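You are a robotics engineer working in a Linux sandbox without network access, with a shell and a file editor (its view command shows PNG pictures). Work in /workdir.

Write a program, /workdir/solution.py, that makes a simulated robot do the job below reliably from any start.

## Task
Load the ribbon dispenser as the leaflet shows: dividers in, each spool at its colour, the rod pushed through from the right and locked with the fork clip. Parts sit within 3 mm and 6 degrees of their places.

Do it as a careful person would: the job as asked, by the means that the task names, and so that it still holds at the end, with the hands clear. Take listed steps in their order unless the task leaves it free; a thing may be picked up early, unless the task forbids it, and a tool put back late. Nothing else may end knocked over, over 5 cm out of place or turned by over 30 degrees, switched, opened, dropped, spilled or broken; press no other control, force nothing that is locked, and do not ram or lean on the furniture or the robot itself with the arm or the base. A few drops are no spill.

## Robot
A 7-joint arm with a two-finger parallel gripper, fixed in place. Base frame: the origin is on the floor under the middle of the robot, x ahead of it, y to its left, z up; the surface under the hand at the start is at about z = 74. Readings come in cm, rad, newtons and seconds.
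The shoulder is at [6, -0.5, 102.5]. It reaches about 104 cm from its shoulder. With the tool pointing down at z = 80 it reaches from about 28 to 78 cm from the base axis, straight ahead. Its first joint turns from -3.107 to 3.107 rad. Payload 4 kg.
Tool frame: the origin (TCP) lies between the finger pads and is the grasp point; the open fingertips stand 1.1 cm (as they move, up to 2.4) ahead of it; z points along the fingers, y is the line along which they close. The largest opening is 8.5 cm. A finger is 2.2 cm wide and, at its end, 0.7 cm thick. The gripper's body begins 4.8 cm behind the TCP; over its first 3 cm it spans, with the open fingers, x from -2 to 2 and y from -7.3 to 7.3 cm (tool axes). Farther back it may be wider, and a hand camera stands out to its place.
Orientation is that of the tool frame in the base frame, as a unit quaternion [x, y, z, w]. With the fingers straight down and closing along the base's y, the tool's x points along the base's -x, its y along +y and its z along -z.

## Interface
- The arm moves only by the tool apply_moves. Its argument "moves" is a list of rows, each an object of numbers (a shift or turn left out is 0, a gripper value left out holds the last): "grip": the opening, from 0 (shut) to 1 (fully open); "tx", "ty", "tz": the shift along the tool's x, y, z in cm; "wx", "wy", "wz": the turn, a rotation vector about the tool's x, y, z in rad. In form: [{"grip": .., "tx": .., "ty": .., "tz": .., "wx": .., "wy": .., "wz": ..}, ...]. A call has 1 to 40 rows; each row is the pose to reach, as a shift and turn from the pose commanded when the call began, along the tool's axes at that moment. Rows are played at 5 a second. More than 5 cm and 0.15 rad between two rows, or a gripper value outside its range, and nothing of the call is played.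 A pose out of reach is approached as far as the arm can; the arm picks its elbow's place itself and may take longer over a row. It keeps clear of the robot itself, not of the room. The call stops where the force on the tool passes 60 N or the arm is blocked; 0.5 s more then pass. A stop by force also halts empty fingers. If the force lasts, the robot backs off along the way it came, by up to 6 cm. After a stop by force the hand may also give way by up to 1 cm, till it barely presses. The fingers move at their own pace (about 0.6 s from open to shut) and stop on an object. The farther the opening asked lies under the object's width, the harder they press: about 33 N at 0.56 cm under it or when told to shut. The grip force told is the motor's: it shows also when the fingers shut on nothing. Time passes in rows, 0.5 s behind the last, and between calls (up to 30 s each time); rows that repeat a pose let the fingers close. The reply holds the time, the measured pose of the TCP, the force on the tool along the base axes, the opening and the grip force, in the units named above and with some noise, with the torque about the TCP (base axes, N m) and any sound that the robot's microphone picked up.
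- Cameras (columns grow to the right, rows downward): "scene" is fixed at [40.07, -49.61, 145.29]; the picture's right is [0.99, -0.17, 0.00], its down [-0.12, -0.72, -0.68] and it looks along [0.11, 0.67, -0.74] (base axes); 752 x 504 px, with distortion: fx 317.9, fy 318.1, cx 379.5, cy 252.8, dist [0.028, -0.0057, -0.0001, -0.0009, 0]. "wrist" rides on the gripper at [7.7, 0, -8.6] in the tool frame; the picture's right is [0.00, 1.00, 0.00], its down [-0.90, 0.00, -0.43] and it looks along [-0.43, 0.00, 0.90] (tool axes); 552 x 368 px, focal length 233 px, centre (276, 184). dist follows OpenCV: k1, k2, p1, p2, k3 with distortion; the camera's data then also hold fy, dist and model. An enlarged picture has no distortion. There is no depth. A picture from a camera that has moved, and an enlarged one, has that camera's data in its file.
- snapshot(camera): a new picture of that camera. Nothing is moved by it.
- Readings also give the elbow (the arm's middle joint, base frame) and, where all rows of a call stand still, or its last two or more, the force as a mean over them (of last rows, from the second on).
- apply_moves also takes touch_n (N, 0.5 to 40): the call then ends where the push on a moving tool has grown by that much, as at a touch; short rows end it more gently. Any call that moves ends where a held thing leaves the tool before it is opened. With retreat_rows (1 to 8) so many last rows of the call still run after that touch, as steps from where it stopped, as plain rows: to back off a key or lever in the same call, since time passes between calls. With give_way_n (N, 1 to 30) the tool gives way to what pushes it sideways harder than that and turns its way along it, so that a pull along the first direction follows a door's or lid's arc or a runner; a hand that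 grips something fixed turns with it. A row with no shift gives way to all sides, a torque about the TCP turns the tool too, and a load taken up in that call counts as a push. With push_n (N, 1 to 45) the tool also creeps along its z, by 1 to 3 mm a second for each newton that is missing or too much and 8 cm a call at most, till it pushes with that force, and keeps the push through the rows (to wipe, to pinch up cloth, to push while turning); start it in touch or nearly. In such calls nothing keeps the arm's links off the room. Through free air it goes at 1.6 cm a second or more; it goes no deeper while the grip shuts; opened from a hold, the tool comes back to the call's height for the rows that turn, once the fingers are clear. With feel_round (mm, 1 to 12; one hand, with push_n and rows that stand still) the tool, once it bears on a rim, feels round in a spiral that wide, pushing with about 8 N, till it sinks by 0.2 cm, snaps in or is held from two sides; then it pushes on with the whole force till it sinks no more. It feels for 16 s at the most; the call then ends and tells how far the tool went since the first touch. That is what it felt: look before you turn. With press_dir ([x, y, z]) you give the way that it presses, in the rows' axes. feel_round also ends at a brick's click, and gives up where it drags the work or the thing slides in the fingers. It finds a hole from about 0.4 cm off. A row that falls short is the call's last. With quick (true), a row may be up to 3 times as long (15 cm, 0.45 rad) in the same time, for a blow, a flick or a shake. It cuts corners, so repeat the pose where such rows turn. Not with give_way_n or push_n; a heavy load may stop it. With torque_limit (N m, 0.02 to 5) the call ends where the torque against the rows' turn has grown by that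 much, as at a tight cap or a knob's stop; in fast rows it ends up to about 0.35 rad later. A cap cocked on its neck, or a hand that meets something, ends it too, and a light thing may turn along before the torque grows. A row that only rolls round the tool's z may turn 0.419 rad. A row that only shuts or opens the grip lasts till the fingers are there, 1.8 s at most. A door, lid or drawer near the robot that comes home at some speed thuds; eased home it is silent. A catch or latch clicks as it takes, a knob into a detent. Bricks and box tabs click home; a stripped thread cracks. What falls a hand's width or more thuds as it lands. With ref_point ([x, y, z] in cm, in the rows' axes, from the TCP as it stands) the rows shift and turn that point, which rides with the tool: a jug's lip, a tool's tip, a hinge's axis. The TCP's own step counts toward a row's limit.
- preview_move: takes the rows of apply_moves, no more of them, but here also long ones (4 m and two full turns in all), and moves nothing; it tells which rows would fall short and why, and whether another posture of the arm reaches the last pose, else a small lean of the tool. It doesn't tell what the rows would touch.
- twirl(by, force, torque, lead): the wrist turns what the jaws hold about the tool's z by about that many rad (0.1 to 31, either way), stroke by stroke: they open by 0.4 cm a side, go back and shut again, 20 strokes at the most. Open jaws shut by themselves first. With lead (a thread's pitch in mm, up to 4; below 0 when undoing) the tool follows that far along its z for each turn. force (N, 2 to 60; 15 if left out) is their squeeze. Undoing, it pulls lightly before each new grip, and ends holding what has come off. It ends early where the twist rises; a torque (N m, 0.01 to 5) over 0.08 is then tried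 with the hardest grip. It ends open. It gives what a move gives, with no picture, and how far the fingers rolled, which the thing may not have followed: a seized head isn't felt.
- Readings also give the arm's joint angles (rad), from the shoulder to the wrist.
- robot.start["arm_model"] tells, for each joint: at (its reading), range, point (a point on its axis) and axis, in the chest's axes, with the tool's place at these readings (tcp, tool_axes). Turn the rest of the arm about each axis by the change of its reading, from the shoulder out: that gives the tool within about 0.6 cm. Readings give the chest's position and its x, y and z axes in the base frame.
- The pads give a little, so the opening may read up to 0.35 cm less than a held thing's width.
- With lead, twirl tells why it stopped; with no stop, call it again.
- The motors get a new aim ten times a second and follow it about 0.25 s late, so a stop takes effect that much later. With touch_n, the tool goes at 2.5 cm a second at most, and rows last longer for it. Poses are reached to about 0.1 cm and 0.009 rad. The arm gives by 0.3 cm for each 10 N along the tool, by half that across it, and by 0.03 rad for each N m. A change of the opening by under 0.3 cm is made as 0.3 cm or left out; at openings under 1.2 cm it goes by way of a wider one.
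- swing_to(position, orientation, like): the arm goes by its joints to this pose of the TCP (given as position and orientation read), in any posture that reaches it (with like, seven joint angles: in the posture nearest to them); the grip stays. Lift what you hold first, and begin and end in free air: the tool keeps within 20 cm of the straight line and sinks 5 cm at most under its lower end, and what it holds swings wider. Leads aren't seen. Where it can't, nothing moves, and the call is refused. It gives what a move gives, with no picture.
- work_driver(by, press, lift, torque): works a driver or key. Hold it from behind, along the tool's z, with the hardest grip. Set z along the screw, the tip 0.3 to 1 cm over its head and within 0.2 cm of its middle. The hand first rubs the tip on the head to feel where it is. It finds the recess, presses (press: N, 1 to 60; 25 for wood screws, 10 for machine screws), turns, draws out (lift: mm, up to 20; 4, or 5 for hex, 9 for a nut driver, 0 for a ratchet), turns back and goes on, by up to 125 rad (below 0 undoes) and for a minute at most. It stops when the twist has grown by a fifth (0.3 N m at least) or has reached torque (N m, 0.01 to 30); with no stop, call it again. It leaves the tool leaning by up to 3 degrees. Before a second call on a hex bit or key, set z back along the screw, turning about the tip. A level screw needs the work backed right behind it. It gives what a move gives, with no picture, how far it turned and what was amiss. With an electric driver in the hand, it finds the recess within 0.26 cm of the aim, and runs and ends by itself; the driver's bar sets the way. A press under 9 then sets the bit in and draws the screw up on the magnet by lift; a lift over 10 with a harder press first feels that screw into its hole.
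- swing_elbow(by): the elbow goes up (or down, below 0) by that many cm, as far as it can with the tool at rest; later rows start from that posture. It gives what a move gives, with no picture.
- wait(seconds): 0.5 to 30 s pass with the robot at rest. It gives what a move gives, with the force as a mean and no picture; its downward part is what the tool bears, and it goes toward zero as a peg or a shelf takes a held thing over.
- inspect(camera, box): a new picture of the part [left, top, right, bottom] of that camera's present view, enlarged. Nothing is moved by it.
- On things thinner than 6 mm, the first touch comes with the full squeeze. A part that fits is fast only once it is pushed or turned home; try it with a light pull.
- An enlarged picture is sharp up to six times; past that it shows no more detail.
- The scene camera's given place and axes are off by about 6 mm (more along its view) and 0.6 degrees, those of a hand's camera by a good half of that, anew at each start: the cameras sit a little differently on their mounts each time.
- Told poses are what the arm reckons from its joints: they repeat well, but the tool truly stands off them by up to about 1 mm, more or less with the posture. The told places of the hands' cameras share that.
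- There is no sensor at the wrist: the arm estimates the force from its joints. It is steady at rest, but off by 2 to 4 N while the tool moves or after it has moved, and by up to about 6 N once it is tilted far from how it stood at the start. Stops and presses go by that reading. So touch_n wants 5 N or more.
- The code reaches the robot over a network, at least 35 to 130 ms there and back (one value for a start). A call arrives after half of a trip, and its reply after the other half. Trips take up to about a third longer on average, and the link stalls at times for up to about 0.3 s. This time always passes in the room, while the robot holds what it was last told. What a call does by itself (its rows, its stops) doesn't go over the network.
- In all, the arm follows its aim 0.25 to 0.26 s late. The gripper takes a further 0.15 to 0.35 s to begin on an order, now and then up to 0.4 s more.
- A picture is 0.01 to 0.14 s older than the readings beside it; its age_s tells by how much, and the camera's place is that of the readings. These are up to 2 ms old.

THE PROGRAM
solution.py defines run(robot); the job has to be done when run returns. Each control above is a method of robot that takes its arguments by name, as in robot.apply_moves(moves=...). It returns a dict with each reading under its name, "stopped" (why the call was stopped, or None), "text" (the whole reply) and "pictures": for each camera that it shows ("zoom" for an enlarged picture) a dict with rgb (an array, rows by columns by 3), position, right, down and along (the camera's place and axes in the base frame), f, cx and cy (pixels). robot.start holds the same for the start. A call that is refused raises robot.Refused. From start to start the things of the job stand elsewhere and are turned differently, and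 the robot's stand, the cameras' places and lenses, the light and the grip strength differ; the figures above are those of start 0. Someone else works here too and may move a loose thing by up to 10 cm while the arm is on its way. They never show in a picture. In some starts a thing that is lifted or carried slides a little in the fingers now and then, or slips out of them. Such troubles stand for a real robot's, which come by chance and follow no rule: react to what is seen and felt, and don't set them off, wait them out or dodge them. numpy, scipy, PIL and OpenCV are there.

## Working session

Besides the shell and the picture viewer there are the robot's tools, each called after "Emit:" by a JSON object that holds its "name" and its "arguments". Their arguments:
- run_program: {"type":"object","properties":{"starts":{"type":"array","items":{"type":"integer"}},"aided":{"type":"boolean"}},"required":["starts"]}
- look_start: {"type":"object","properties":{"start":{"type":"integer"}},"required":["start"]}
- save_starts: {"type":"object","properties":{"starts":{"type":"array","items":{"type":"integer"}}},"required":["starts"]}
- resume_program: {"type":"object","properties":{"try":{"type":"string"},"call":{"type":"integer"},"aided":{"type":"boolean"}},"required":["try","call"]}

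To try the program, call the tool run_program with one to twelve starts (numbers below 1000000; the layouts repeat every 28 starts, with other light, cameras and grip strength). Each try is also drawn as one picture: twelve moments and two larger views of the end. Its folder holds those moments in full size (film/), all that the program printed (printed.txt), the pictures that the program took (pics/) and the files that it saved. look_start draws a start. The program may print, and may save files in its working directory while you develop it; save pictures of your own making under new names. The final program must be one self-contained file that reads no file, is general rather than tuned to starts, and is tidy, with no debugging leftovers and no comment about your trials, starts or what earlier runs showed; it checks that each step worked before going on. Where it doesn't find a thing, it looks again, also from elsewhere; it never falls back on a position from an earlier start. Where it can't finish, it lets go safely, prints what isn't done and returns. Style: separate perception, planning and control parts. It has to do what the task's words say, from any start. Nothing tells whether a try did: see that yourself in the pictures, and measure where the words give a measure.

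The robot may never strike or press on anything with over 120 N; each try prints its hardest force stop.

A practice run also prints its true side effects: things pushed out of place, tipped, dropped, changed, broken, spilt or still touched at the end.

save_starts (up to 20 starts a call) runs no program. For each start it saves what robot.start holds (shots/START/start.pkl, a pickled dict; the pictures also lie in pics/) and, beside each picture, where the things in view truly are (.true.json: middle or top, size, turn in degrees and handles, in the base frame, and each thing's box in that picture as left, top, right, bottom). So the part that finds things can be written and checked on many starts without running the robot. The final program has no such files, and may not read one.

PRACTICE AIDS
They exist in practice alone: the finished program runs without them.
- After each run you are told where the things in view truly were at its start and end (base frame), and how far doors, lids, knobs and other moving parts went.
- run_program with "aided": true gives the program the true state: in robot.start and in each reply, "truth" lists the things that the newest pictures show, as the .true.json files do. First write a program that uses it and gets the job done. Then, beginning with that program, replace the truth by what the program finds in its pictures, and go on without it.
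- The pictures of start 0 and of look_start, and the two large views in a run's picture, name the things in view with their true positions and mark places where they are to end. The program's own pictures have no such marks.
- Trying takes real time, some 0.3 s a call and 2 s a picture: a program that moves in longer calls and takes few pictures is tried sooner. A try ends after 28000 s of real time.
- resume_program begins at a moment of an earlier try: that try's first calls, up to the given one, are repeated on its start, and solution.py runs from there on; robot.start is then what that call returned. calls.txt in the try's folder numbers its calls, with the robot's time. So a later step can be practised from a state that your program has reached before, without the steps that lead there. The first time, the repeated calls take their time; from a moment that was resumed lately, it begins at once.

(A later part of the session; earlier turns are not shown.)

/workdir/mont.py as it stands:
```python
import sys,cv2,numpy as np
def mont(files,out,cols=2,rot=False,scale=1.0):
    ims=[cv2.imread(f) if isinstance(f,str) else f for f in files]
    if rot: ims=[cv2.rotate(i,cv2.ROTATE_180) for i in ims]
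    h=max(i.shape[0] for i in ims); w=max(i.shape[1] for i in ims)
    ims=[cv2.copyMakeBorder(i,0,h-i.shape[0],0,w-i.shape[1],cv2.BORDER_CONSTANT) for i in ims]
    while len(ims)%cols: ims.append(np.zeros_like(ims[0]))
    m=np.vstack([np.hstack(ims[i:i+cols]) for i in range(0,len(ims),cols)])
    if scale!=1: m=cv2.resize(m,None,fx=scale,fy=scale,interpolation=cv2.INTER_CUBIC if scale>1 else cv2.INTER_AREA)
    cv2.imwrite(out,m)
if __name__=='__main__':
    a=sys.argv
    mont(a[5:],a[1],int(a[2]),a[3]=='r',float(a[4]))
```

View /workdir/pics/a.png

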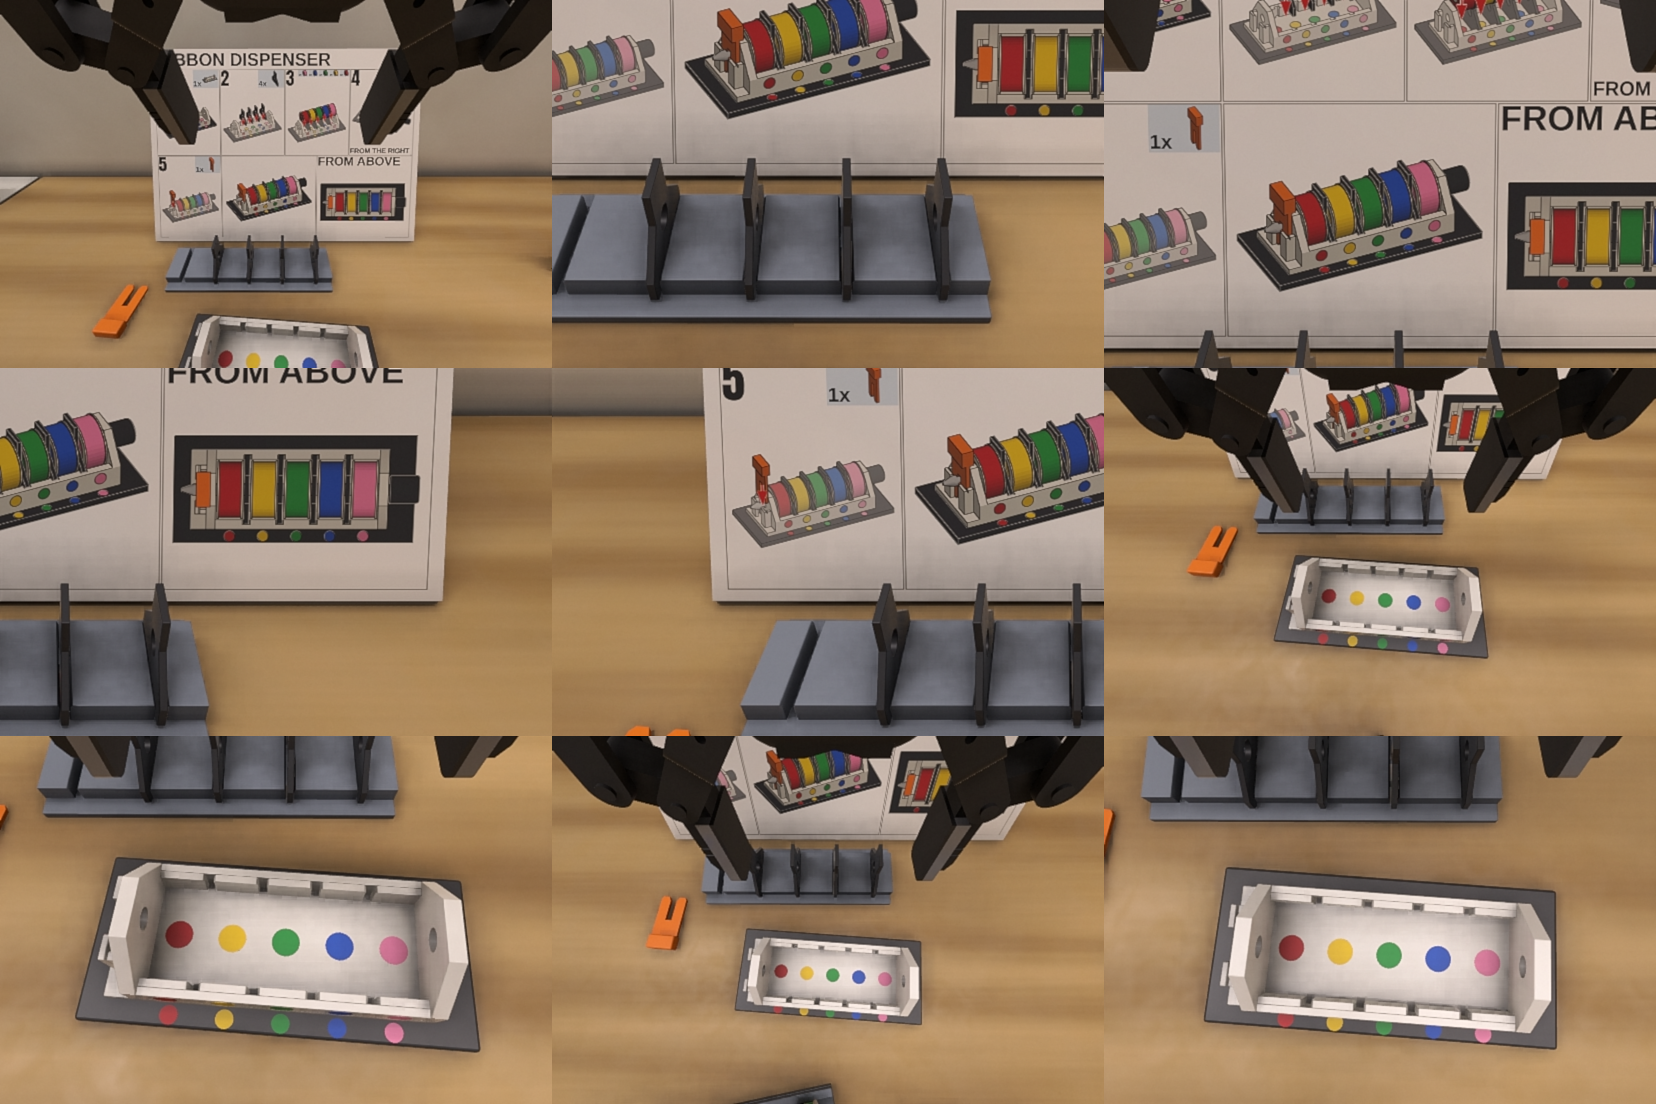

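```bash
cd /workdir; mkdir -p dev; cat > dev/kin.py <<'EOF'
import numpy as np
from scipy.spatial.transform import Rotation as Rot

def rotv(v): return Rot.from_rotvec(v).as_matrix()
def Rz(d): return rotv([0,0,np.radians(d)])
def Ry(d): return rotv([0,np.radians(d),0])
def Rx(d): return rotv([np.radians(d),0,0])
DOWN=np.array([[-1,0,0],[0,1,0],[0,0,-1.]])
CAM_P=np.array([7.7,0,-8.6]); CAM_R=np.array([[0,1,0],[-0.9023,0,-0.4311],[-0.4311,0,0.9023]]).T

class Kin:
    def __init__(s,start):
        m=start['arm_model']; s.at=np.array(m['at']); s.lim=np.array(m['range'])
        s.c=np.array(start['chest position'])
        s.pt=np.array(m['point'])+s.c; s.ax=np.array(m['axis']); s.ax/=np.linalg.norm(s.ax,axis=1)[:,None]
        s.tcp=np.array(m['tcp'])+s.c; s.R0=np.array(m['tool_axes']).T
    def fk(s,q):
        R=np.eye(3); t=np.zeros(3); P=[];A=[]
        for i in range(7):
            P.append(R@s.pt[i]+t); A.append(R@s.ax[i])
            Ri=rotv(s.ax[i]*(q[i]-s.at[i]))
            t=R@(s.pt[i]-Ri@s.pt[i])+t; R=R@Ri
        return R@s.tcp+t,R@s.R0,np.array(P),np.array(A)
    def ik(s,p,R,q0,margin=0.1,it=100):
        q=np.array(q0,float)
        for _ in range(it):
            pp,RR,P,A=s.fk(q)
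            e=np.r_[(p-pp)/30,Rot.from_matrix(R@RR.T).as_rotvec()]
            if np.linalg.norm(e)<1e-3: return q
            J=np.vstack([np.cross(A,pp-P).T/30,A.T])
            free=np.ones(7)
            for _ in range(3):
                Jf=J*free
                dq=Jf.T@np.linalg.solve(Jf@Jf.T+1e-3*np.eye(6),e)
                bad=((q+dq*0.1>s.lim[:,1]-margin)&(dq>0))|((q+dq*0.1<s.lim[:,0]+margin)&(dq<0))
                if not bad.any(): break
                free[bad]=0
            dq*=min(1,0.4/np.abs(dq).max())
            q=np.clip(q+dq,s.lim[:,0]+margin,s.lim[:,1]-margin)
        return None

def cam_pose(cam,target,down):
    cam=np.array(cam,float); z=np.array(target,float)-cam; z/=np.linalg.norm(z)
    x=np.cross(down,z); x/=np.linalg.norm(x); y=np.cross(z,x)
    R=np.c_[x,y,z]@CAM_R.T
    return cam-R@CAM_P,R
EOF
cat > dev/t1.py <<'EOF'
import pickle,sys
sys.path.insert(0,'dev')
from kin import *
np.set_printoptions(precision=2,suppress=True,linewidth=150)
st=pickle.load(open('shots/1/start.pkl','rb'))
K=Kin(st)
print(K.fk(np.zeros(7)))
print(K.fk([-0.394, 0.843, -0.618, 1.194, 0.478, 1.243, 2.932])[:2])
print(K.fk([0,0.8,0,1.2,0,1.14,0])[:2])
print(K.fk([0,0.8,0,1.2,0,1.14,1.57])[:2])
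EOF
python3 dev/t1.py
```

```text
(array([  6.  ,   0.13, 206.95]), array([[-1.,  0., -0.],
       [-0., -1., -0.],
       [-0., -0.,  1.]]), array([[  5.99,  -0.01,  89.66],
       [  5.99,  -0.55, 102.5 ],
       [  5.99,  -1.19, 123.54],
       [  6.  ,  -0.55, 144.57],
       [  6.  ,   0.09, 165.41],
       [  6.  ,   0.11, 176.  ],
       [  6.  ,   0.13, 192.74]]), array([[ 0.,  0.,  1.],
       [ 0.,  1.,  0.],
       [-0., -0., -1.],
       [-0.,  1.,  0.],
       [-0.,  0., -1.],
       [-0.,  1.,  0.],
       [ 0.,  0., -1.]]))
(array([63.64, -5.82, 89.99]), array([[-1., -0.,  0.],
       [-0.,  1., -0.],
       [-0., -0., -1.]]))
(array([64.81,  0.13, 87.77]), array([[ 1., -0.,  0.],
       [-0., -1.,  0.],
       [ 0., -0., -1.]]))
(array([64.8 ,  0.13, 87.77]), array([[ 0.,  1.,  0.],
       [ 1., -0.,  0.],
       [ 0.,  0., -1.]]))
```

```bash
cd /workdir; cat > dev/explib.py <<'EOF'
import cv2
class Arm:
    def __init__(s,robot):
        s.r=robot; s.o=robot.start; s.p=np.array(robot.start['position']); s.R=Rot.from_quat(robot.start['orientation']).as_matrix()
        s.K=Kin(robot.start) if 'arm_model' in robot.start else None
    def go(s,p,R=None,step=4,grip=None,quiet=False,hold=1,**kw):
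        p=np.array(p,float); R=s.R if R is None else R
        d=s.R.T@(p-s.p); w=Rot.from_matrix(s.R.T@R).as_rotvec()
        n=int(max(np.linalg.norm(d)/step,np.linalg.norm(w)/0.14))+1
        rows=[dict(tx=d[0]*k/n,ty=d[1]*k/n,tz=d[2]*k/n,wx=w[0]*k/n,wy=w[1]*k/n,wz=w[2]*k/n) for k in range(1,n+1)]
        if grip is not None:
            for r in rows: r['grip']=grip
        o=s.r.apply_moves(moves=rows+[rows[-1]]*hold,**kw); s.p=p; s.R=R; s.o=o
        if o['stopped'] or 'reach' in o['text']:
            s.p=np.array(o['position']); s.R=Rot.from_quat(o['orientation']).as_matrix()
        if not quiet: s.show(o,p)
        return o
    def show(s,o,p=None):
        extra=[l for l in o['text'].split('\n') if l.split(':')[0] not in ('time','position','orientation','force','moment','width','gripper_force','joint angles','elbow','chest position','chest axes',"joints allow a turn about the tool's z of")]
        print(o['time'],'cmd',None if p is None else np.round(p,2),'at',o['position'],'F',o['force'],'M',o['moment'],'w',o['width'],o['gripper_force'],'q',np.round(o['joint angles'],2),o['stopped'],extra)
    def swing(s,p,R,like=None):
        if like is None:
            best=None
            rng=np.random.default_rng(0)
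            for k in range(12):
                q0=np.array([np.arctan2(p[1],p[0]-6),0.7,0,1.3,0,1.0,rng.uniform(-2.5,2.5)])+(k>3)*rng.normal(0,0.6,7)
                q=s.K.ik(np.array(p,float),R,q0,0.2)
                if q is not None:
                    c=abs(q[2])+0.3*abs(q[4])+0.2*abs(q[6])
                    if best is None or c<best[0]: best=(c,q)
            if best is None: print('no ik'); return None
            like=best[1]
        try: o=s.r.swing_to(position=[float(v) for v in p],orientation=[float(v) for v in Rot.from_matrix(R).as_quat()],like=[float(v) for v in like])
        except s.r.Refused as e: print('refused',e); return None
        s.p=np.array(p,float); s.R=R; s.o=o; s.show(o,p); return o
    def zoom(s,target,k,cam='wrist'):
        c=s.p+s.R@CAM_P; v=(s.R@CAM_R).T@(np.array(target)-c)
        u=276+233.2*v[0]/v[2]; w=184+233.2*v[1]/v[2]; a=276/k;b=184/k
        u=np.clip(u,a,552-a); w=np.clip(w,b,368-b)
        return s.r.inspect(camera='wrist',box=[float(u-a),float(w-b),float(u+a),float(w+b)])
def truth(o):
    T={}
    for t in o['truth']: T.setdefault(t['name'],[]).append(t)
    return T
EOF
cat > dev/e2.py <<'EOF'
def run(robot):
    a=Arm(robot); T=truth(robot.start)
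    D=np.array([61.6,-5.9,74]); Q=Rz(-4)
    W=lambda x,y,z: D+Q@np.array([x,y,z])
    def view(cam,tg,down,zs,via=True):
        p,R=cam_pose(cam,tg,down)
        if via:
            a.go([a.p[0],a.p[1],max(a.p[2],97)],quiet=True)
            if a.swing([p[0],p[1],max(p[2],97)],R) is None: return
        a.go(p,R)
        robot.snapshot(camera='wrist')
        for t,k in zs: a.zoom(t,k)
    dn=Q@np.array([-1,0,0])
    view(W(0,0,21),W(0,0,0),dn,[(W(0,0,2),1.8),(W(0,1.5,2),4)])
    view(W(0,8,21),W(0,8,0),dn,[(W(0,8,3),3.5)],False)
    view(W(0,-8,21),W(0,-8,0),dn,[(W(0,-8,3),3.5)],False)
    view(W(0,26,9),W(0,8,3),[0,0,1],[(W(0,8,3),3.5)])
    view(W(-10,22,13),W(0,8,3),[0,0,1],[(W(0,8,3),3.5)])
    view(W(0,-27,9),W(0,-8,3),[0,0,1],[(W(0,-8,3),3.5)])
    view(W(-22,0,13),W(0,0,3),[0,0,1],[(W(0,0,3),2),(W(0,7,3),4),(W(0,-7,3),4)])
    view([73,-28,82],[73.6,-11,77.3],[0,0,1],[([73.6,-11,77.3],3)])
    view([68,-26,88],[73.6,-11,77.3],[0,0,1],[([73.6,-11,77.3],3)])
    view([73.6,-6.5,95],[73.6,-6.5,74],dn,[([73.6,-6.5,77.3],3)])
    view([67.7,13.4,91],[67.7,13.4,74],dn,[([67.7,13.4,74.5],3)])
    view([67.7,30,79.5],[67.7,13.4,74.5],[0,0,1],[([67.7,13.4,74.5],3.5)])
    view([44.5,-21.1,95],[44.5,-21.1,74],dn,[([44.5,-21.1,76.5],1.6),([45.7,-14.1,76.5],3.5),([43.3,-28.1,76.5],3.5)])
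    view([45.3,6.7,97],[45.3,6.7,74],dn,[([45.3,6.7,77],1.5),([45.3,6.7,77],4)])
    view([39.9,34,81],[43.2,17.3,77.1],[0,0,1],[([43.2,17.3,77.1],3.5)])
EOF
cat dev/kin.py dev/explib.py dev/e2.py > solution.py
```

```text
(no output)
```

Emit:
{"name": "run_program", "arguments": {"starts": [1], "aided": true}}

```text
start 1: the program ran to its end; ended at 106 s after 69 calls; force stops 0; side effects: none; picture: runs/005_start1/film.png
truly, at the start (base frame, cm): white ribbon dispenser middle [61.6, -5.9, 76.9], turned -94.0 degrees; red ribbon spool middle [46.4, 1.4, 77.1], turned -169.0 degrees; yellow ribbon spool middle [43.2, 17.3, 77.1], turned -169.0 degrees; green ribbon spool middle [47.4, -3.9, 77.1], turned -169.0 degrees; blue ribbon spool middle [44.3, 12.0, 77.1], turned -169.0 degrees; pink ribbon spool middle [45.3, 6.7, 77.1], turned -169.0 degrees; black divider middle [73.6, 2.5, 77.3], turned -90.0 degrees; black divider middle [73.6, -2.0, 77.3], turned -90.0 degrees; black divider middle [73.6, -6.5, 77.3], turned -90.0 degrees; black divider middle [73.6, -11.0, 77.3], turned -90.0 degrees; orange fork clip middle [67.7, 13.4, 74.5], turned 175.0 degrees; spindle rod middle [44.5, -21.1, 76.5], turned -10.0 degrees; spool rest middle [45.3, 6.7, 74.6], turned -79.0 degrees
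truly, at the end (base frame, cm): white ribbon dispenser middle [61.6, -5.9, 76.9], turned -94.0 degrees; red ribbon spool middle [46.4, 1.4, 77.1], turned -169.0 degrees; yellow ribbon spool middle [43.2, 17.3, 77.1], turned -169.0 degrees; green ribbon spool middle [47.4, -3.9, 77.1], turned -169.0 degrees; blue ribbon spool middle [44.3, 12.0, 77.1], turned -169.0 degrees; pink ribbon spool middle [45.3, 6.7, 77.1], turned -169.0 degrees; black divider middle [73.6, 2.5, 77.3], turned -90.0 degrees; black divider middle [73.6, -2.0, 77.3], turned -90.0 degrees; black divider middle [73.6, -6.5, 77.3], turned -90.0 degrees; black divider middle [73.6, -11.0, 77.3], turned -90.0 degrees; orange fork clip middle [67.7, 13.4, 74.5], turned 175.0 degrees; spindle rod middle [44.5, -21.1, 76.5], turned -10.0 degrees; spool rest middle [45.3, 6.7, 74.6], turned -79.0 degrees; blue sweet roll middle [40.8, 57.0, 77.8], turned -90.0 degrees; divider rest middle [73.6, -2.0, 74.9], turned -90.0 degrees; rod rest middle [44.7, -20.1, 75.4], turned -100.0 degrees
w 8.52 0.0 q [-0.84  1.16 -0.63  0.57 -0.18  1.84 -1.22] None []
40.3 cmd [ 60.52 -21.32  82.75] at [60.51, -21.34, 82.74] F [-0.3, -0.3, 0.5] M [0.2, -0.15, -0.15] w 8.52 0.0 q [-0.86  1.31 -0.61  0.72 -0.12  1.61 -1.07] None []
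48.1 cmd [51.05 -5.16 97.  ] at [51.09, -5.21, 97.06] F [1.5, 3.7, -2.7] M [-0.23, -0.03, -0.38] w 8.52 0.0 q [-0.18  0.11 -0.02  2.31 -1.19  0.06 -1.89] None []
51.3 cmd [51.05 -5.16 85.37] at [51.06, -5.14, 85.37] F [1.9, 1.5, -1.9] M [-0.07, 0.16, -0.07] w 8.52 0.0 q [-0.61  0.57 -0.61  2.45 -0.44 -0.56 -2.56] None []
no ik
60.1 cmd [ 71.85 -15.68  97.  ] at [71.86, -15.63, 96.97] F [-1.8, 0.4, 0.7] M [0.24, -0.24, -0.17] w 8.52 0.0 q [-0.51  1.05 -0.17  0.53 -0.39  1.61 -1.51] None []
61.8 cmd [ 71.85 -15.68  84.54] at [71.79, -15.65, 84.55] F [-0.5, 1.3, 0.5] M [0.07, -0.21, -0.06] w 8.52 0.0 q [-0.52  1.13 -0.16  0.77 -0.4   1.33 -1.37] None []
68.9 cmd [70.37 -6.27 97.  ] at [70.35, -6.21, 97.04] F [0.6, 0.7, -1.1] M [-0.02, 0.04, 0.05] w 8.52 0.1 q [-0.12  0.57 -0.02  1.42 -0.    0.7   0.03] None []
70.5 cmd [70.37 -6.27 83.92] at [70.39, -6.25, 83.95] F [2.1, 2.4, -0.4] M [-0.15, 0.32, -0.16] w 8.52 0.0 q [-0.12  0.74 -0.02  1.58 -0.    0.37  0.04] None []
74.6 cmd [64.47 13.63 97.  ] at [64.49, 13.65, 97.04] F [1.3, -0.4, 0.1] M [0.21, 0.18, 0.17] w 8.52 0.1 q [ 0.39  0.48  0.12  1.58  0.15  0.67 -0.46] None []
76.5 cmd [64.47 13.63 79.92] at [64.44, 13.64, 79.94] F [2.1, 0.9, -0.7] M [-0.03, 0.31, -0.11] w 8.52 0.0 q [ 0.43  0.75  0.18  1.76  0.17  0.22 -0.55] None []
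no ik
85.2 cmd [ 41.27 -20.87  97.  ] at [41.2, -20.88, 97.04] F [2.4, 0.0, 0.7] M [-0.06, 0.43, -0.06] w 8.52 0.0 q [-0.62  0.11  0.13  2.12 -0.52  0.62  1.06] None []
86.8 cmd [ 41.27 -20.87  83.92] at [41.27, -20.81, 83.88] F [0.4, 0.6, -1.4] M [0.02, 0.04, 0.05] w 8.52 0.0 q [-1.06  0.47 -0.42  2.31 -1.05  0.09  1.68] None []
94.8 cmd [42.07  6.93 97.  ] at [42.06, 6.96, 96.98] F [1.7, 0.8, -0.7] M [0.12, 0.24, 0.04] w 8.52 0.1 q [ 0.05 -0.   -0.28  2.25  0.35  0.51 -0.68] None []
97.0 cmd [42.07  6.93 85.92] at [42.01, 6.93, 85.94] F [0.9, 1.2, 1.1] M [0.07, 0.28, -0.03] w 8.52 0.0 q [ 0.82  0.31  0.6   2.47  1.17 -0.03 -1.52] None []
104.4 cmd [42.13 22.7  97.  ] at [42.15, 22.71, 96.98] F [2.2, 0.4, 0.9] M [0.18, 0.62, -0.24] w 8.52 0.1 q [ 0.96  0.77 -0.02  1.35  0.6   1.72  0.65] None []
106.0 cmd [42.13 22.7  81.68] at [42.13, 22.67, 81.69] F [1.9, 0.0, -0.3] M [-0.07, 0.44, -0.11] w 8.52 0.0 q [ 0.96  1.01 -0.02  1.42  0.61  1.46  0.48] None []
```

```bash
cd /workdir; ls runs/005_start1/pics/*.png | xargs -n1 basename | tr '\n' ' '; python3 mont.py pics/a.png 3 n 1 $(ls runs/005_start1/pics/*zoom.png | head -9); python3 mont.py pics/b.png 3 r 1 $(ls runs/005_start1/pics/*zoom.png | tail -n +10)
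```

```text
000_scene.png 000_wrist.png 005_wrist.png 006_zoom.png 007_zoom.png 009_wrist.png 010_zoom.png 013_wrist.png 014_zoom.png 019_wrist.png 020_zoom.png 025_wrist.png 026_zoom.png 031_wrist.png 032_zoom.png 037_wrist.png 038_zoom.png 039_zoom.png 040_zoom.png 047_wrist.png 048_zoom.png 053_wrist.png 054_zoom.png 059_wrist.png 060_zoom.png 067_wrist.png 068_zoom.png 069_zoom.png 070_zoom.png 075_wrist.png 076_zoom.png 077_zoom.png 082_wrist.png 083_zoom.png 
```

View /workdir/pics/a.png

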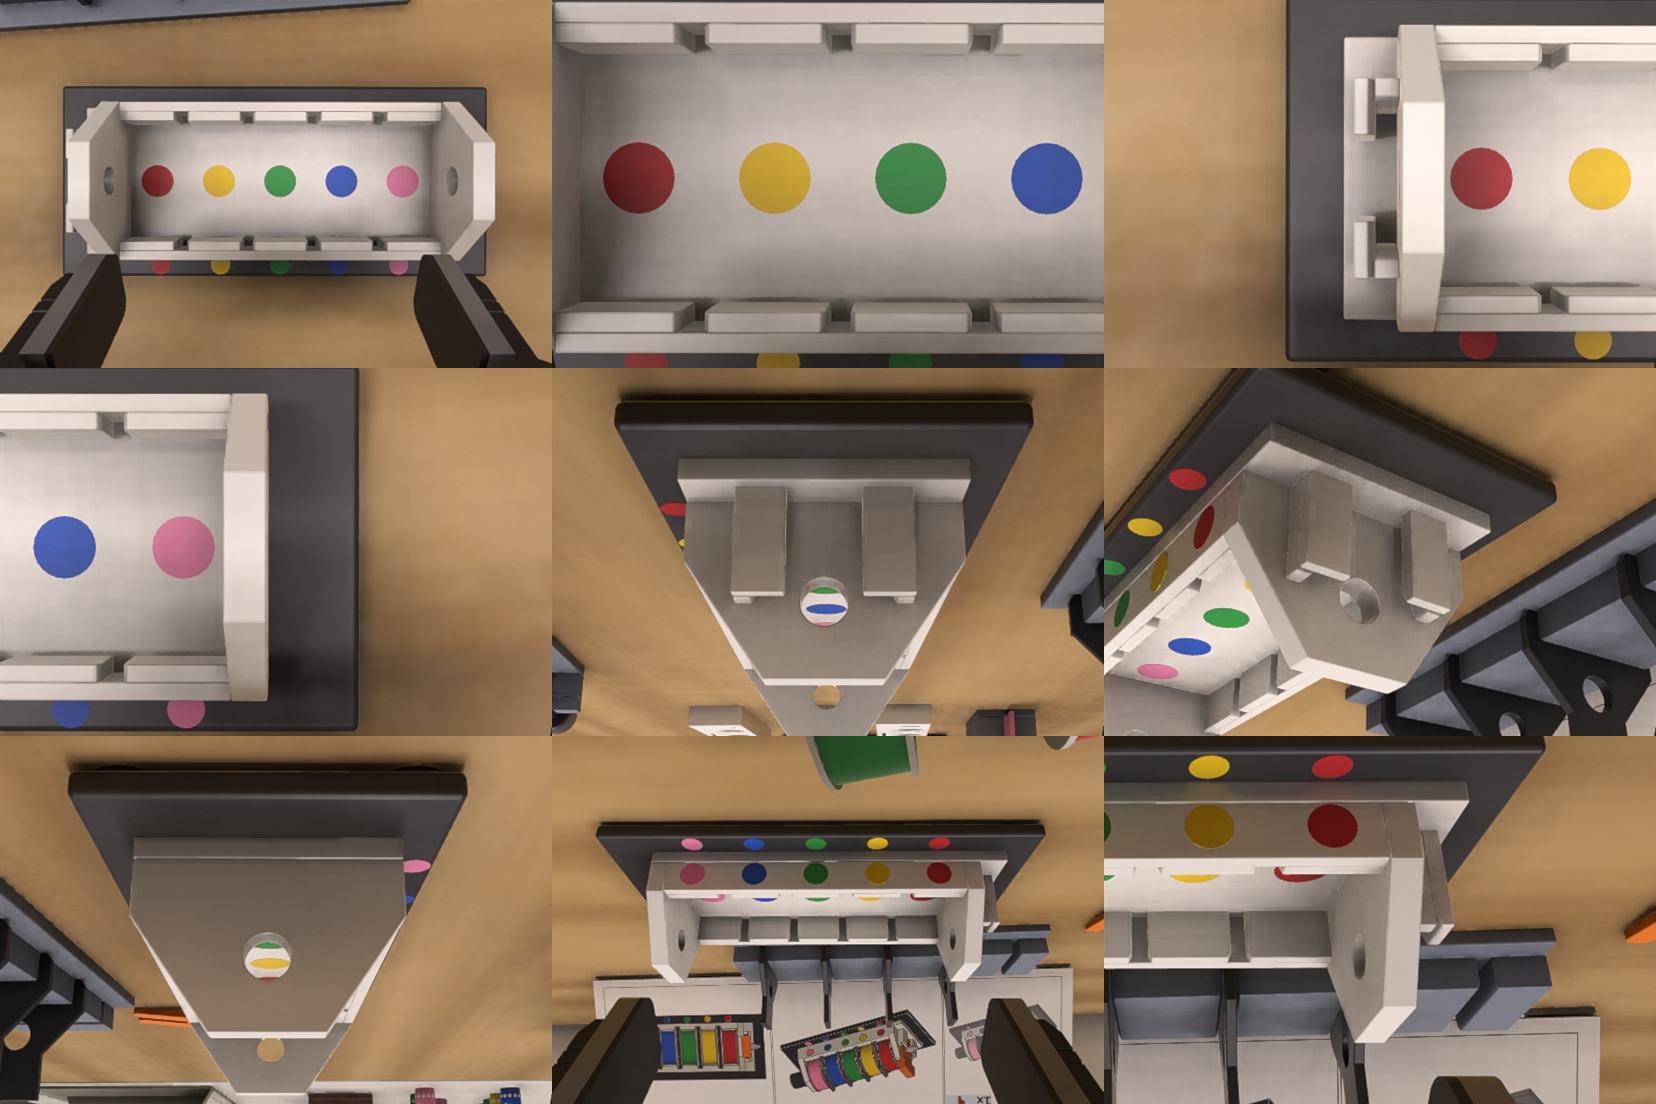

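View /workdir/pics/b.png

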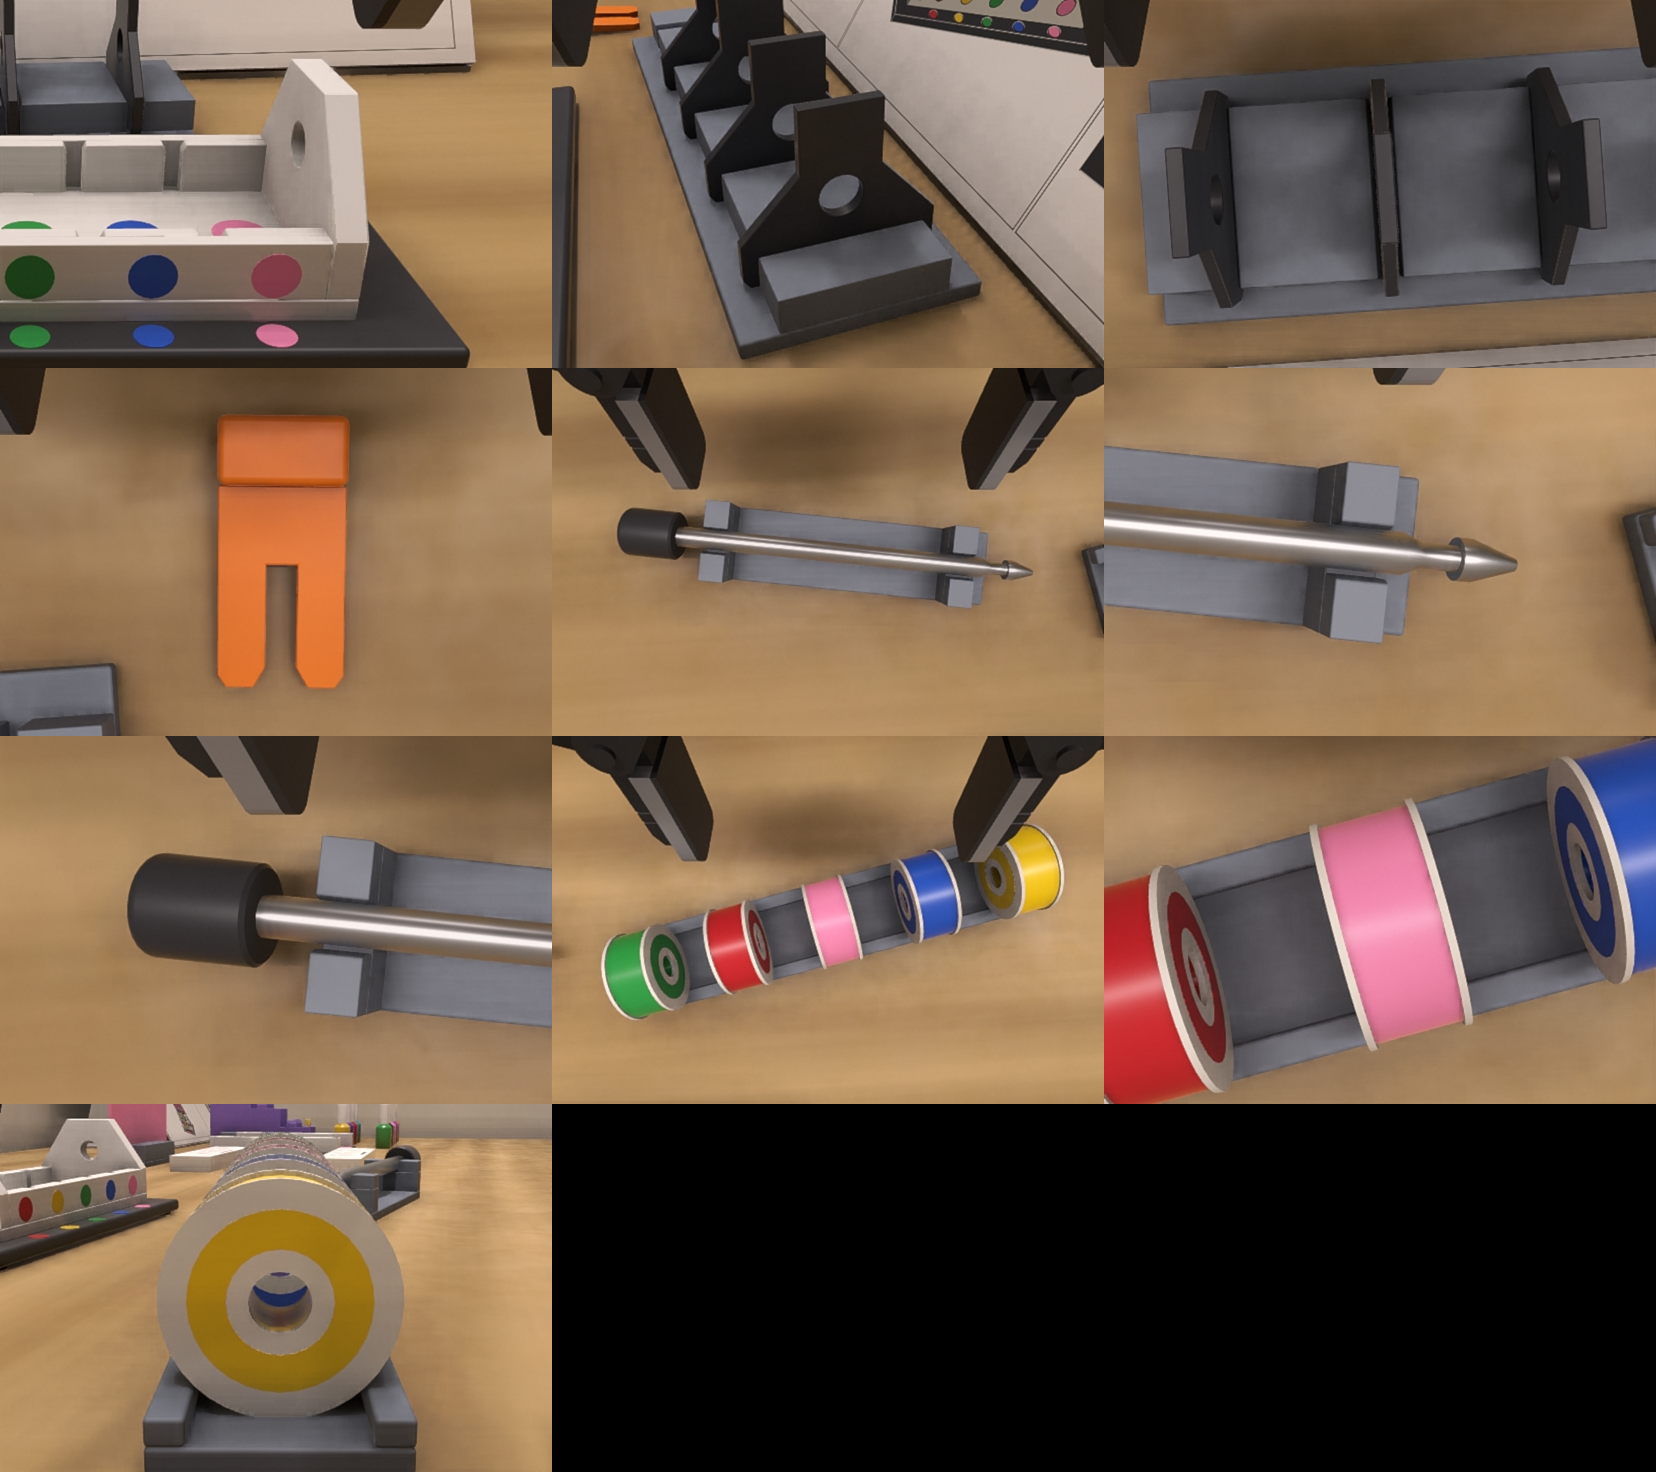

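```bash
cd /workdir
cat > dev/ba.py <<'EOF'
import sys,json,glob,cv2
sys.path.insert(0,'dev')
from kin import *
from scipy.optimize import least_squares
np.set_printoptions(precision=3,suppress=True,linewidth=150)
def load(f):
    c=json.load(open(f[:-4]+'.json')); c['rgb']=cv2.imread(f)[:,:,::-1].copy()
    R=np.c_[c['right'],c['down'],c['along']]; u,s,vt=np.linalg.svd(R); c['R']=u@vt; c['p']=np.array(c['position']); return c
def proj(c,X,d=np.zeros(6)):
    R=c['R']@rotv(d[3:]); p=c['p']+c['R']@d[:3]
    v=(np.atleast_2d(X)-p)@R
    return np.c_[c['cx']+c['f']*v[:,0]/v[:,2],c['cy']+c['f']*v[:,1]/v[:,2]]
if __name__=='__main__':
    for n in ['005_wrist','006_zoom','007_zoom','009_wrist','010_zoom','013_wrist','014_zoom','025_wrist','026_zoom','037_wrist','038_zoom','039_zoom','053_wrist']:
        c=load(f'runs/005_start1/pics/{n}.png')
        hsv=cv2.cvtColor(c['rgb'],cv2.COLOR_RGB2HSV)
        print(n,c['position'],c['f'],c['cx'],c['cy'])
EOF
python3 dev/ba.py; cat runs/005_start1/pics/006_zoom.json; head -5 runs/005_start1/calls.txt
```

```text
005_wrist [61.49, -5.93, 94.88] 233.2 276.0 184.0
006_zoom [61.49, -5.93, 94.89] 419.9 276.0 184.0
007_zoom [61.5, -5.93, 94.9] 932.8 349.6 184.0
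009_wrist [62.06, 2.01, 94.96] 233.2 276.0 184.0
010_zoom [62.06, 2.01, 94.96] 815.8 276.0 184.0
013_wrist [60.95, -14.04, 94.9] 233.2 276.0 184.0
014_zoom [60.95, -14.03, 94.9] 815.8 276.0 184.0
025_wrist [53.06, 16.68, 86.93] 233.2 276.0 184.0
026_zoom [53.05, 16.67, 86.94] 815.8 276.0 184.0
037_wrist [39.54, -4.42, 86.9] 233.2 276.0 184.0
038_zoom [39.53, -4.42, 86.89] 466.4 276.0 184.0
039_zoom [39.53, -4.43, 86.9] 932.8 6.0 184.0
053_wrist [73.46, -6.55, 94.85] 233.2 276.0 184.0
{"position": [61.49, -5.93, 94.89], "right": [-0.0679, -0.9977, -0.001], "down": [-0.9977, 0.0679, 0.0033], "along": [-0.0032, 0.0013, -1.0], "f": 419.9, "cx": 276.0, "cy": 184.0, "age_s": 0.047}1 1.0 s apply_moves
2 8.7 s swing_to
3 10.3 s apply_moves
4 10.4 s snapshot
5 10.6 s inspect
```

```bash
cd /workdir; python3 -c "
import pickle,numpy as np
from scipy.spatial.transform import Rotation as Rot
np.set_printoptions(precision=3,suppress=True,linewidth=170)
for s in range(28):
    d=pickle.load(open(f'shots/{s}/start.pkl','rb'))
    R=Rot.from_quat(d['orientation']).as_matrix(); w=d['pictures']['wrist']; sc=d['pictures']['scene']
    print(s,np.round(R.T@(w['position']-d['position']),1),np.round(R.T@w['right'],2),np.round(R.T@w['along'],2),w['f'],w['rgb'].shape[:2],w.get('dist'),sc.get('model'),np.round(d['joint angles'],2))
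"; python3 mont.py pics/a.png 4 n 0.75 $(for s in 0 2 3 4 5 7 10 12 16 18 21 25 26 27 20 22; do echo shots/$s/pics/000_wrist.png; done)
```

```text
0 [ 7.8 -0.1 -8.5] [0. 1. 0.] [-0.43 -0.    0.9 ] 233.2 (368, 552) None radial [ 0.04  0.3  -0.62  1.53  0.18  1.37  2.47]
1 [ 7.8 -0.1 -8.5] [ 0.  1. -0.] [-0.43  0.    0.9 ] 233.2 (368, 552) None radial [-0.07  0.26 -0.68  1.79  0.18  1.16  2.47]
2 [ 7.8  0.1 -8.5] [0. 1. 0.] [-0.43  0.    0.9 ] 233.2 (368, 552) None radial [-0.56  0.2   0.2   1.53 -0.04  1.42 -2.38]
3 [ 7.8  0.1 -8.6] [0. 1. 0.] [-0.43 -0.    0.9 ] 233.2 (368, 552) None radial [ 2.18 -0.75  1.5   1.69  0.75  1.53  2.4 ]
4 [ 7.6 -0.1 -8.5] [-0.  1.  0.] [-0.43 -0.    0.9 ] 233.2 (368, 552) None radial [-0.56  0.25  0.23  1.5  -0.06  1.4  -2.35]
5 [ 7.6 -0.1 -8.6] [-0.  1. -0.] [-0.43  0.    0.9 ] 233.2 (368, 552) None radial [-0.42  0.42 -1.12  1.5   0.38  1.46  2.44]
6 [ 7.8  0.  -8.5] [-0.  1. -0.] [-0.43  0.    0.9 ] 233.2 (368, 552) None radial [ 0.26  0.48 -0.42  1.25  0.19  1.45  2.48]
7 [ 7.6  0.1 -8.5] [-0.  1.  0.] [-0.43 -0.    0.9 ] 233.2 (368, 552) None radial [-0.63  0.26  0.15  1.47 -0.04  1.42 -2.36]
8 [ 7.6  0.1 -8.6] [ 0.  1. -0.] [-0.43  0.    0.9 ] 233.2 (368, 552) None radial [-0.46  0.43 -1.11  1.57  0.39  1.38  2.46]
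9 [ 7.8  0.1 -8.6] [-0.  1. -0.] [-0.43  0.    0.9 ] 233.2 (368, 552) None radial [-0.04  0.32 -0.65  1.6   0.2   1.29  2.5 ]
10 [ 7.8 -0.1 -8.5] [0. 1. 0.] [-0.43 -0.    0.9 ] 233.2 (368, 552) None radial [-0.91  0.3   0.02  1.4  -0.    1.44 -2.21]
11 [ 7.8 -0.1 -8.5] [ 0.  1. -0.] [-0.43  0.    0.9 ] 233.2 (368, 552) None radial [ 0.19  0.28  0.62  1.6  -0.17  1.31 -2.69]
12 [ 7.7 -0.2 -8.6] [0. 1. 0.] [-0.43  0.    0.9 ] 233.2 (368, 552) None radial [-0.96  0.28  0.02  1.5  -0.    1.36 -2.17]
13 [ 7.7 -0.1 -8.5] [0. 1. 0.] [-0.43  0.    0.9 ] 233.2 (368, 552) None radial [-0.69  0.88 -1.52  1.56  0.88  1.54  2.29]
14 [ 7.8 -0.  -8.5] [-0.  1. -0.] [-0.43  0.    0.9 ] 233.2 (368, 552) None radial [-0.38  0.42 -1.07  1.57  0.38  1.38  2.41]
15 [ 7.7  0.1 -8.5] [ 0.  1. -0.] [-0.43  0.    0.9 ] 233.2 (368, 552) None radial [-0.84  0.7  -1.62  1.49  0.7   1.66  2.42]
16 [ 7.7 -0.1 -8.5] [0. 1. 0.] [-0.43 -0.    0.9 ] 233.2 (368, 552) None radial [ 0.65  0.45 -0.12  1.24  0.05  1.45  2.37]
17 [ 7.6 -0.1 -8.6] [ 0.  1. -0.] [-0.43  0.    0.9 ] 233.2 (368, 552) None radial [ 2.12 -0.76  1.4   1.66  0.75  1.62  2.41]
18 [ 7.6 -0.  -8.5] [0. 1. 0.] [-0.43 -0.    0.9 ] 233.2 (368, 552) None radial [ 1.08  0.28 -0.    1.68  0.    1.19  2.06]
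19 [ 7.6  0.1 -8.5] [-0.  1. -0.] [-0.43  0.    0.9 ] 233.2 (368, 552) None radial [ 0.02  0.24  0.46  1.57 -0.1   1.36 -2.7 ]
20 [ 7.6  0.1 -8.5] [0. 1. 0.] [-0.43  0.    0.9 ] 233.2 (368, 552) None radial [-0.02  0.35  0.72  1.4  -0.22  1.48 -2.41]
21 [ 7.6  0.1 -8.5] [-0.  1. -0.] [-0.43  0.    0.9 ] 233.2 (368, 552) None radial [-0.05  0.5   0.63  1.41 -0.3   1.32 -2.44]
22 [ 7.7  0.1 -8.5] [0. 1. 0.] [-0.43  0.    0.9 ] 233.2 (368, 552) None radial [-0.73  0.5   0.08  1.4  -0.04  1.25 -2.33]
23 [ 7.8 -0.1 -8.6] [-0.  1. -0.] [-0.43  0.    0.9 ] 233.2 (368, 552) None radial [-0.42  0.28 -1.03  1.57  0.24  1.42  2.51]
24 [ 7.6  0.  -8.5] [-0.  1.  0.] [-0.43 -0.    0.9 ] 233.2 (368, 552) None radial [-0.03  0.25  0.63  1.51 -0.15  1.44 -2.47]
25 [ 7.7  0.2 -8.5] [-0.  1.  0.] [-0.43 -0.    0.9 ] 233.2 (368, 552) None radial [-0.57  0.51 -1.13  1.55  0.47  1.38  2.54]
26 [ 7.6 -0.1 -8.5] [ 0.  1. -0.] [-0.43  0.    0.9 ] 233.2 (368, 552) None radial [-0.48  0.43 -1.13  1.52  0.39  1.44  2.47]
27 [ 7.7  0.1 -8.6] [ 0.  1. -0.] [-0.43  0.    0.9 ] 233.2 (368, 552) None radial [-0.35  0.53 -0.88  1.48  0.41  1.33  2.58]
```

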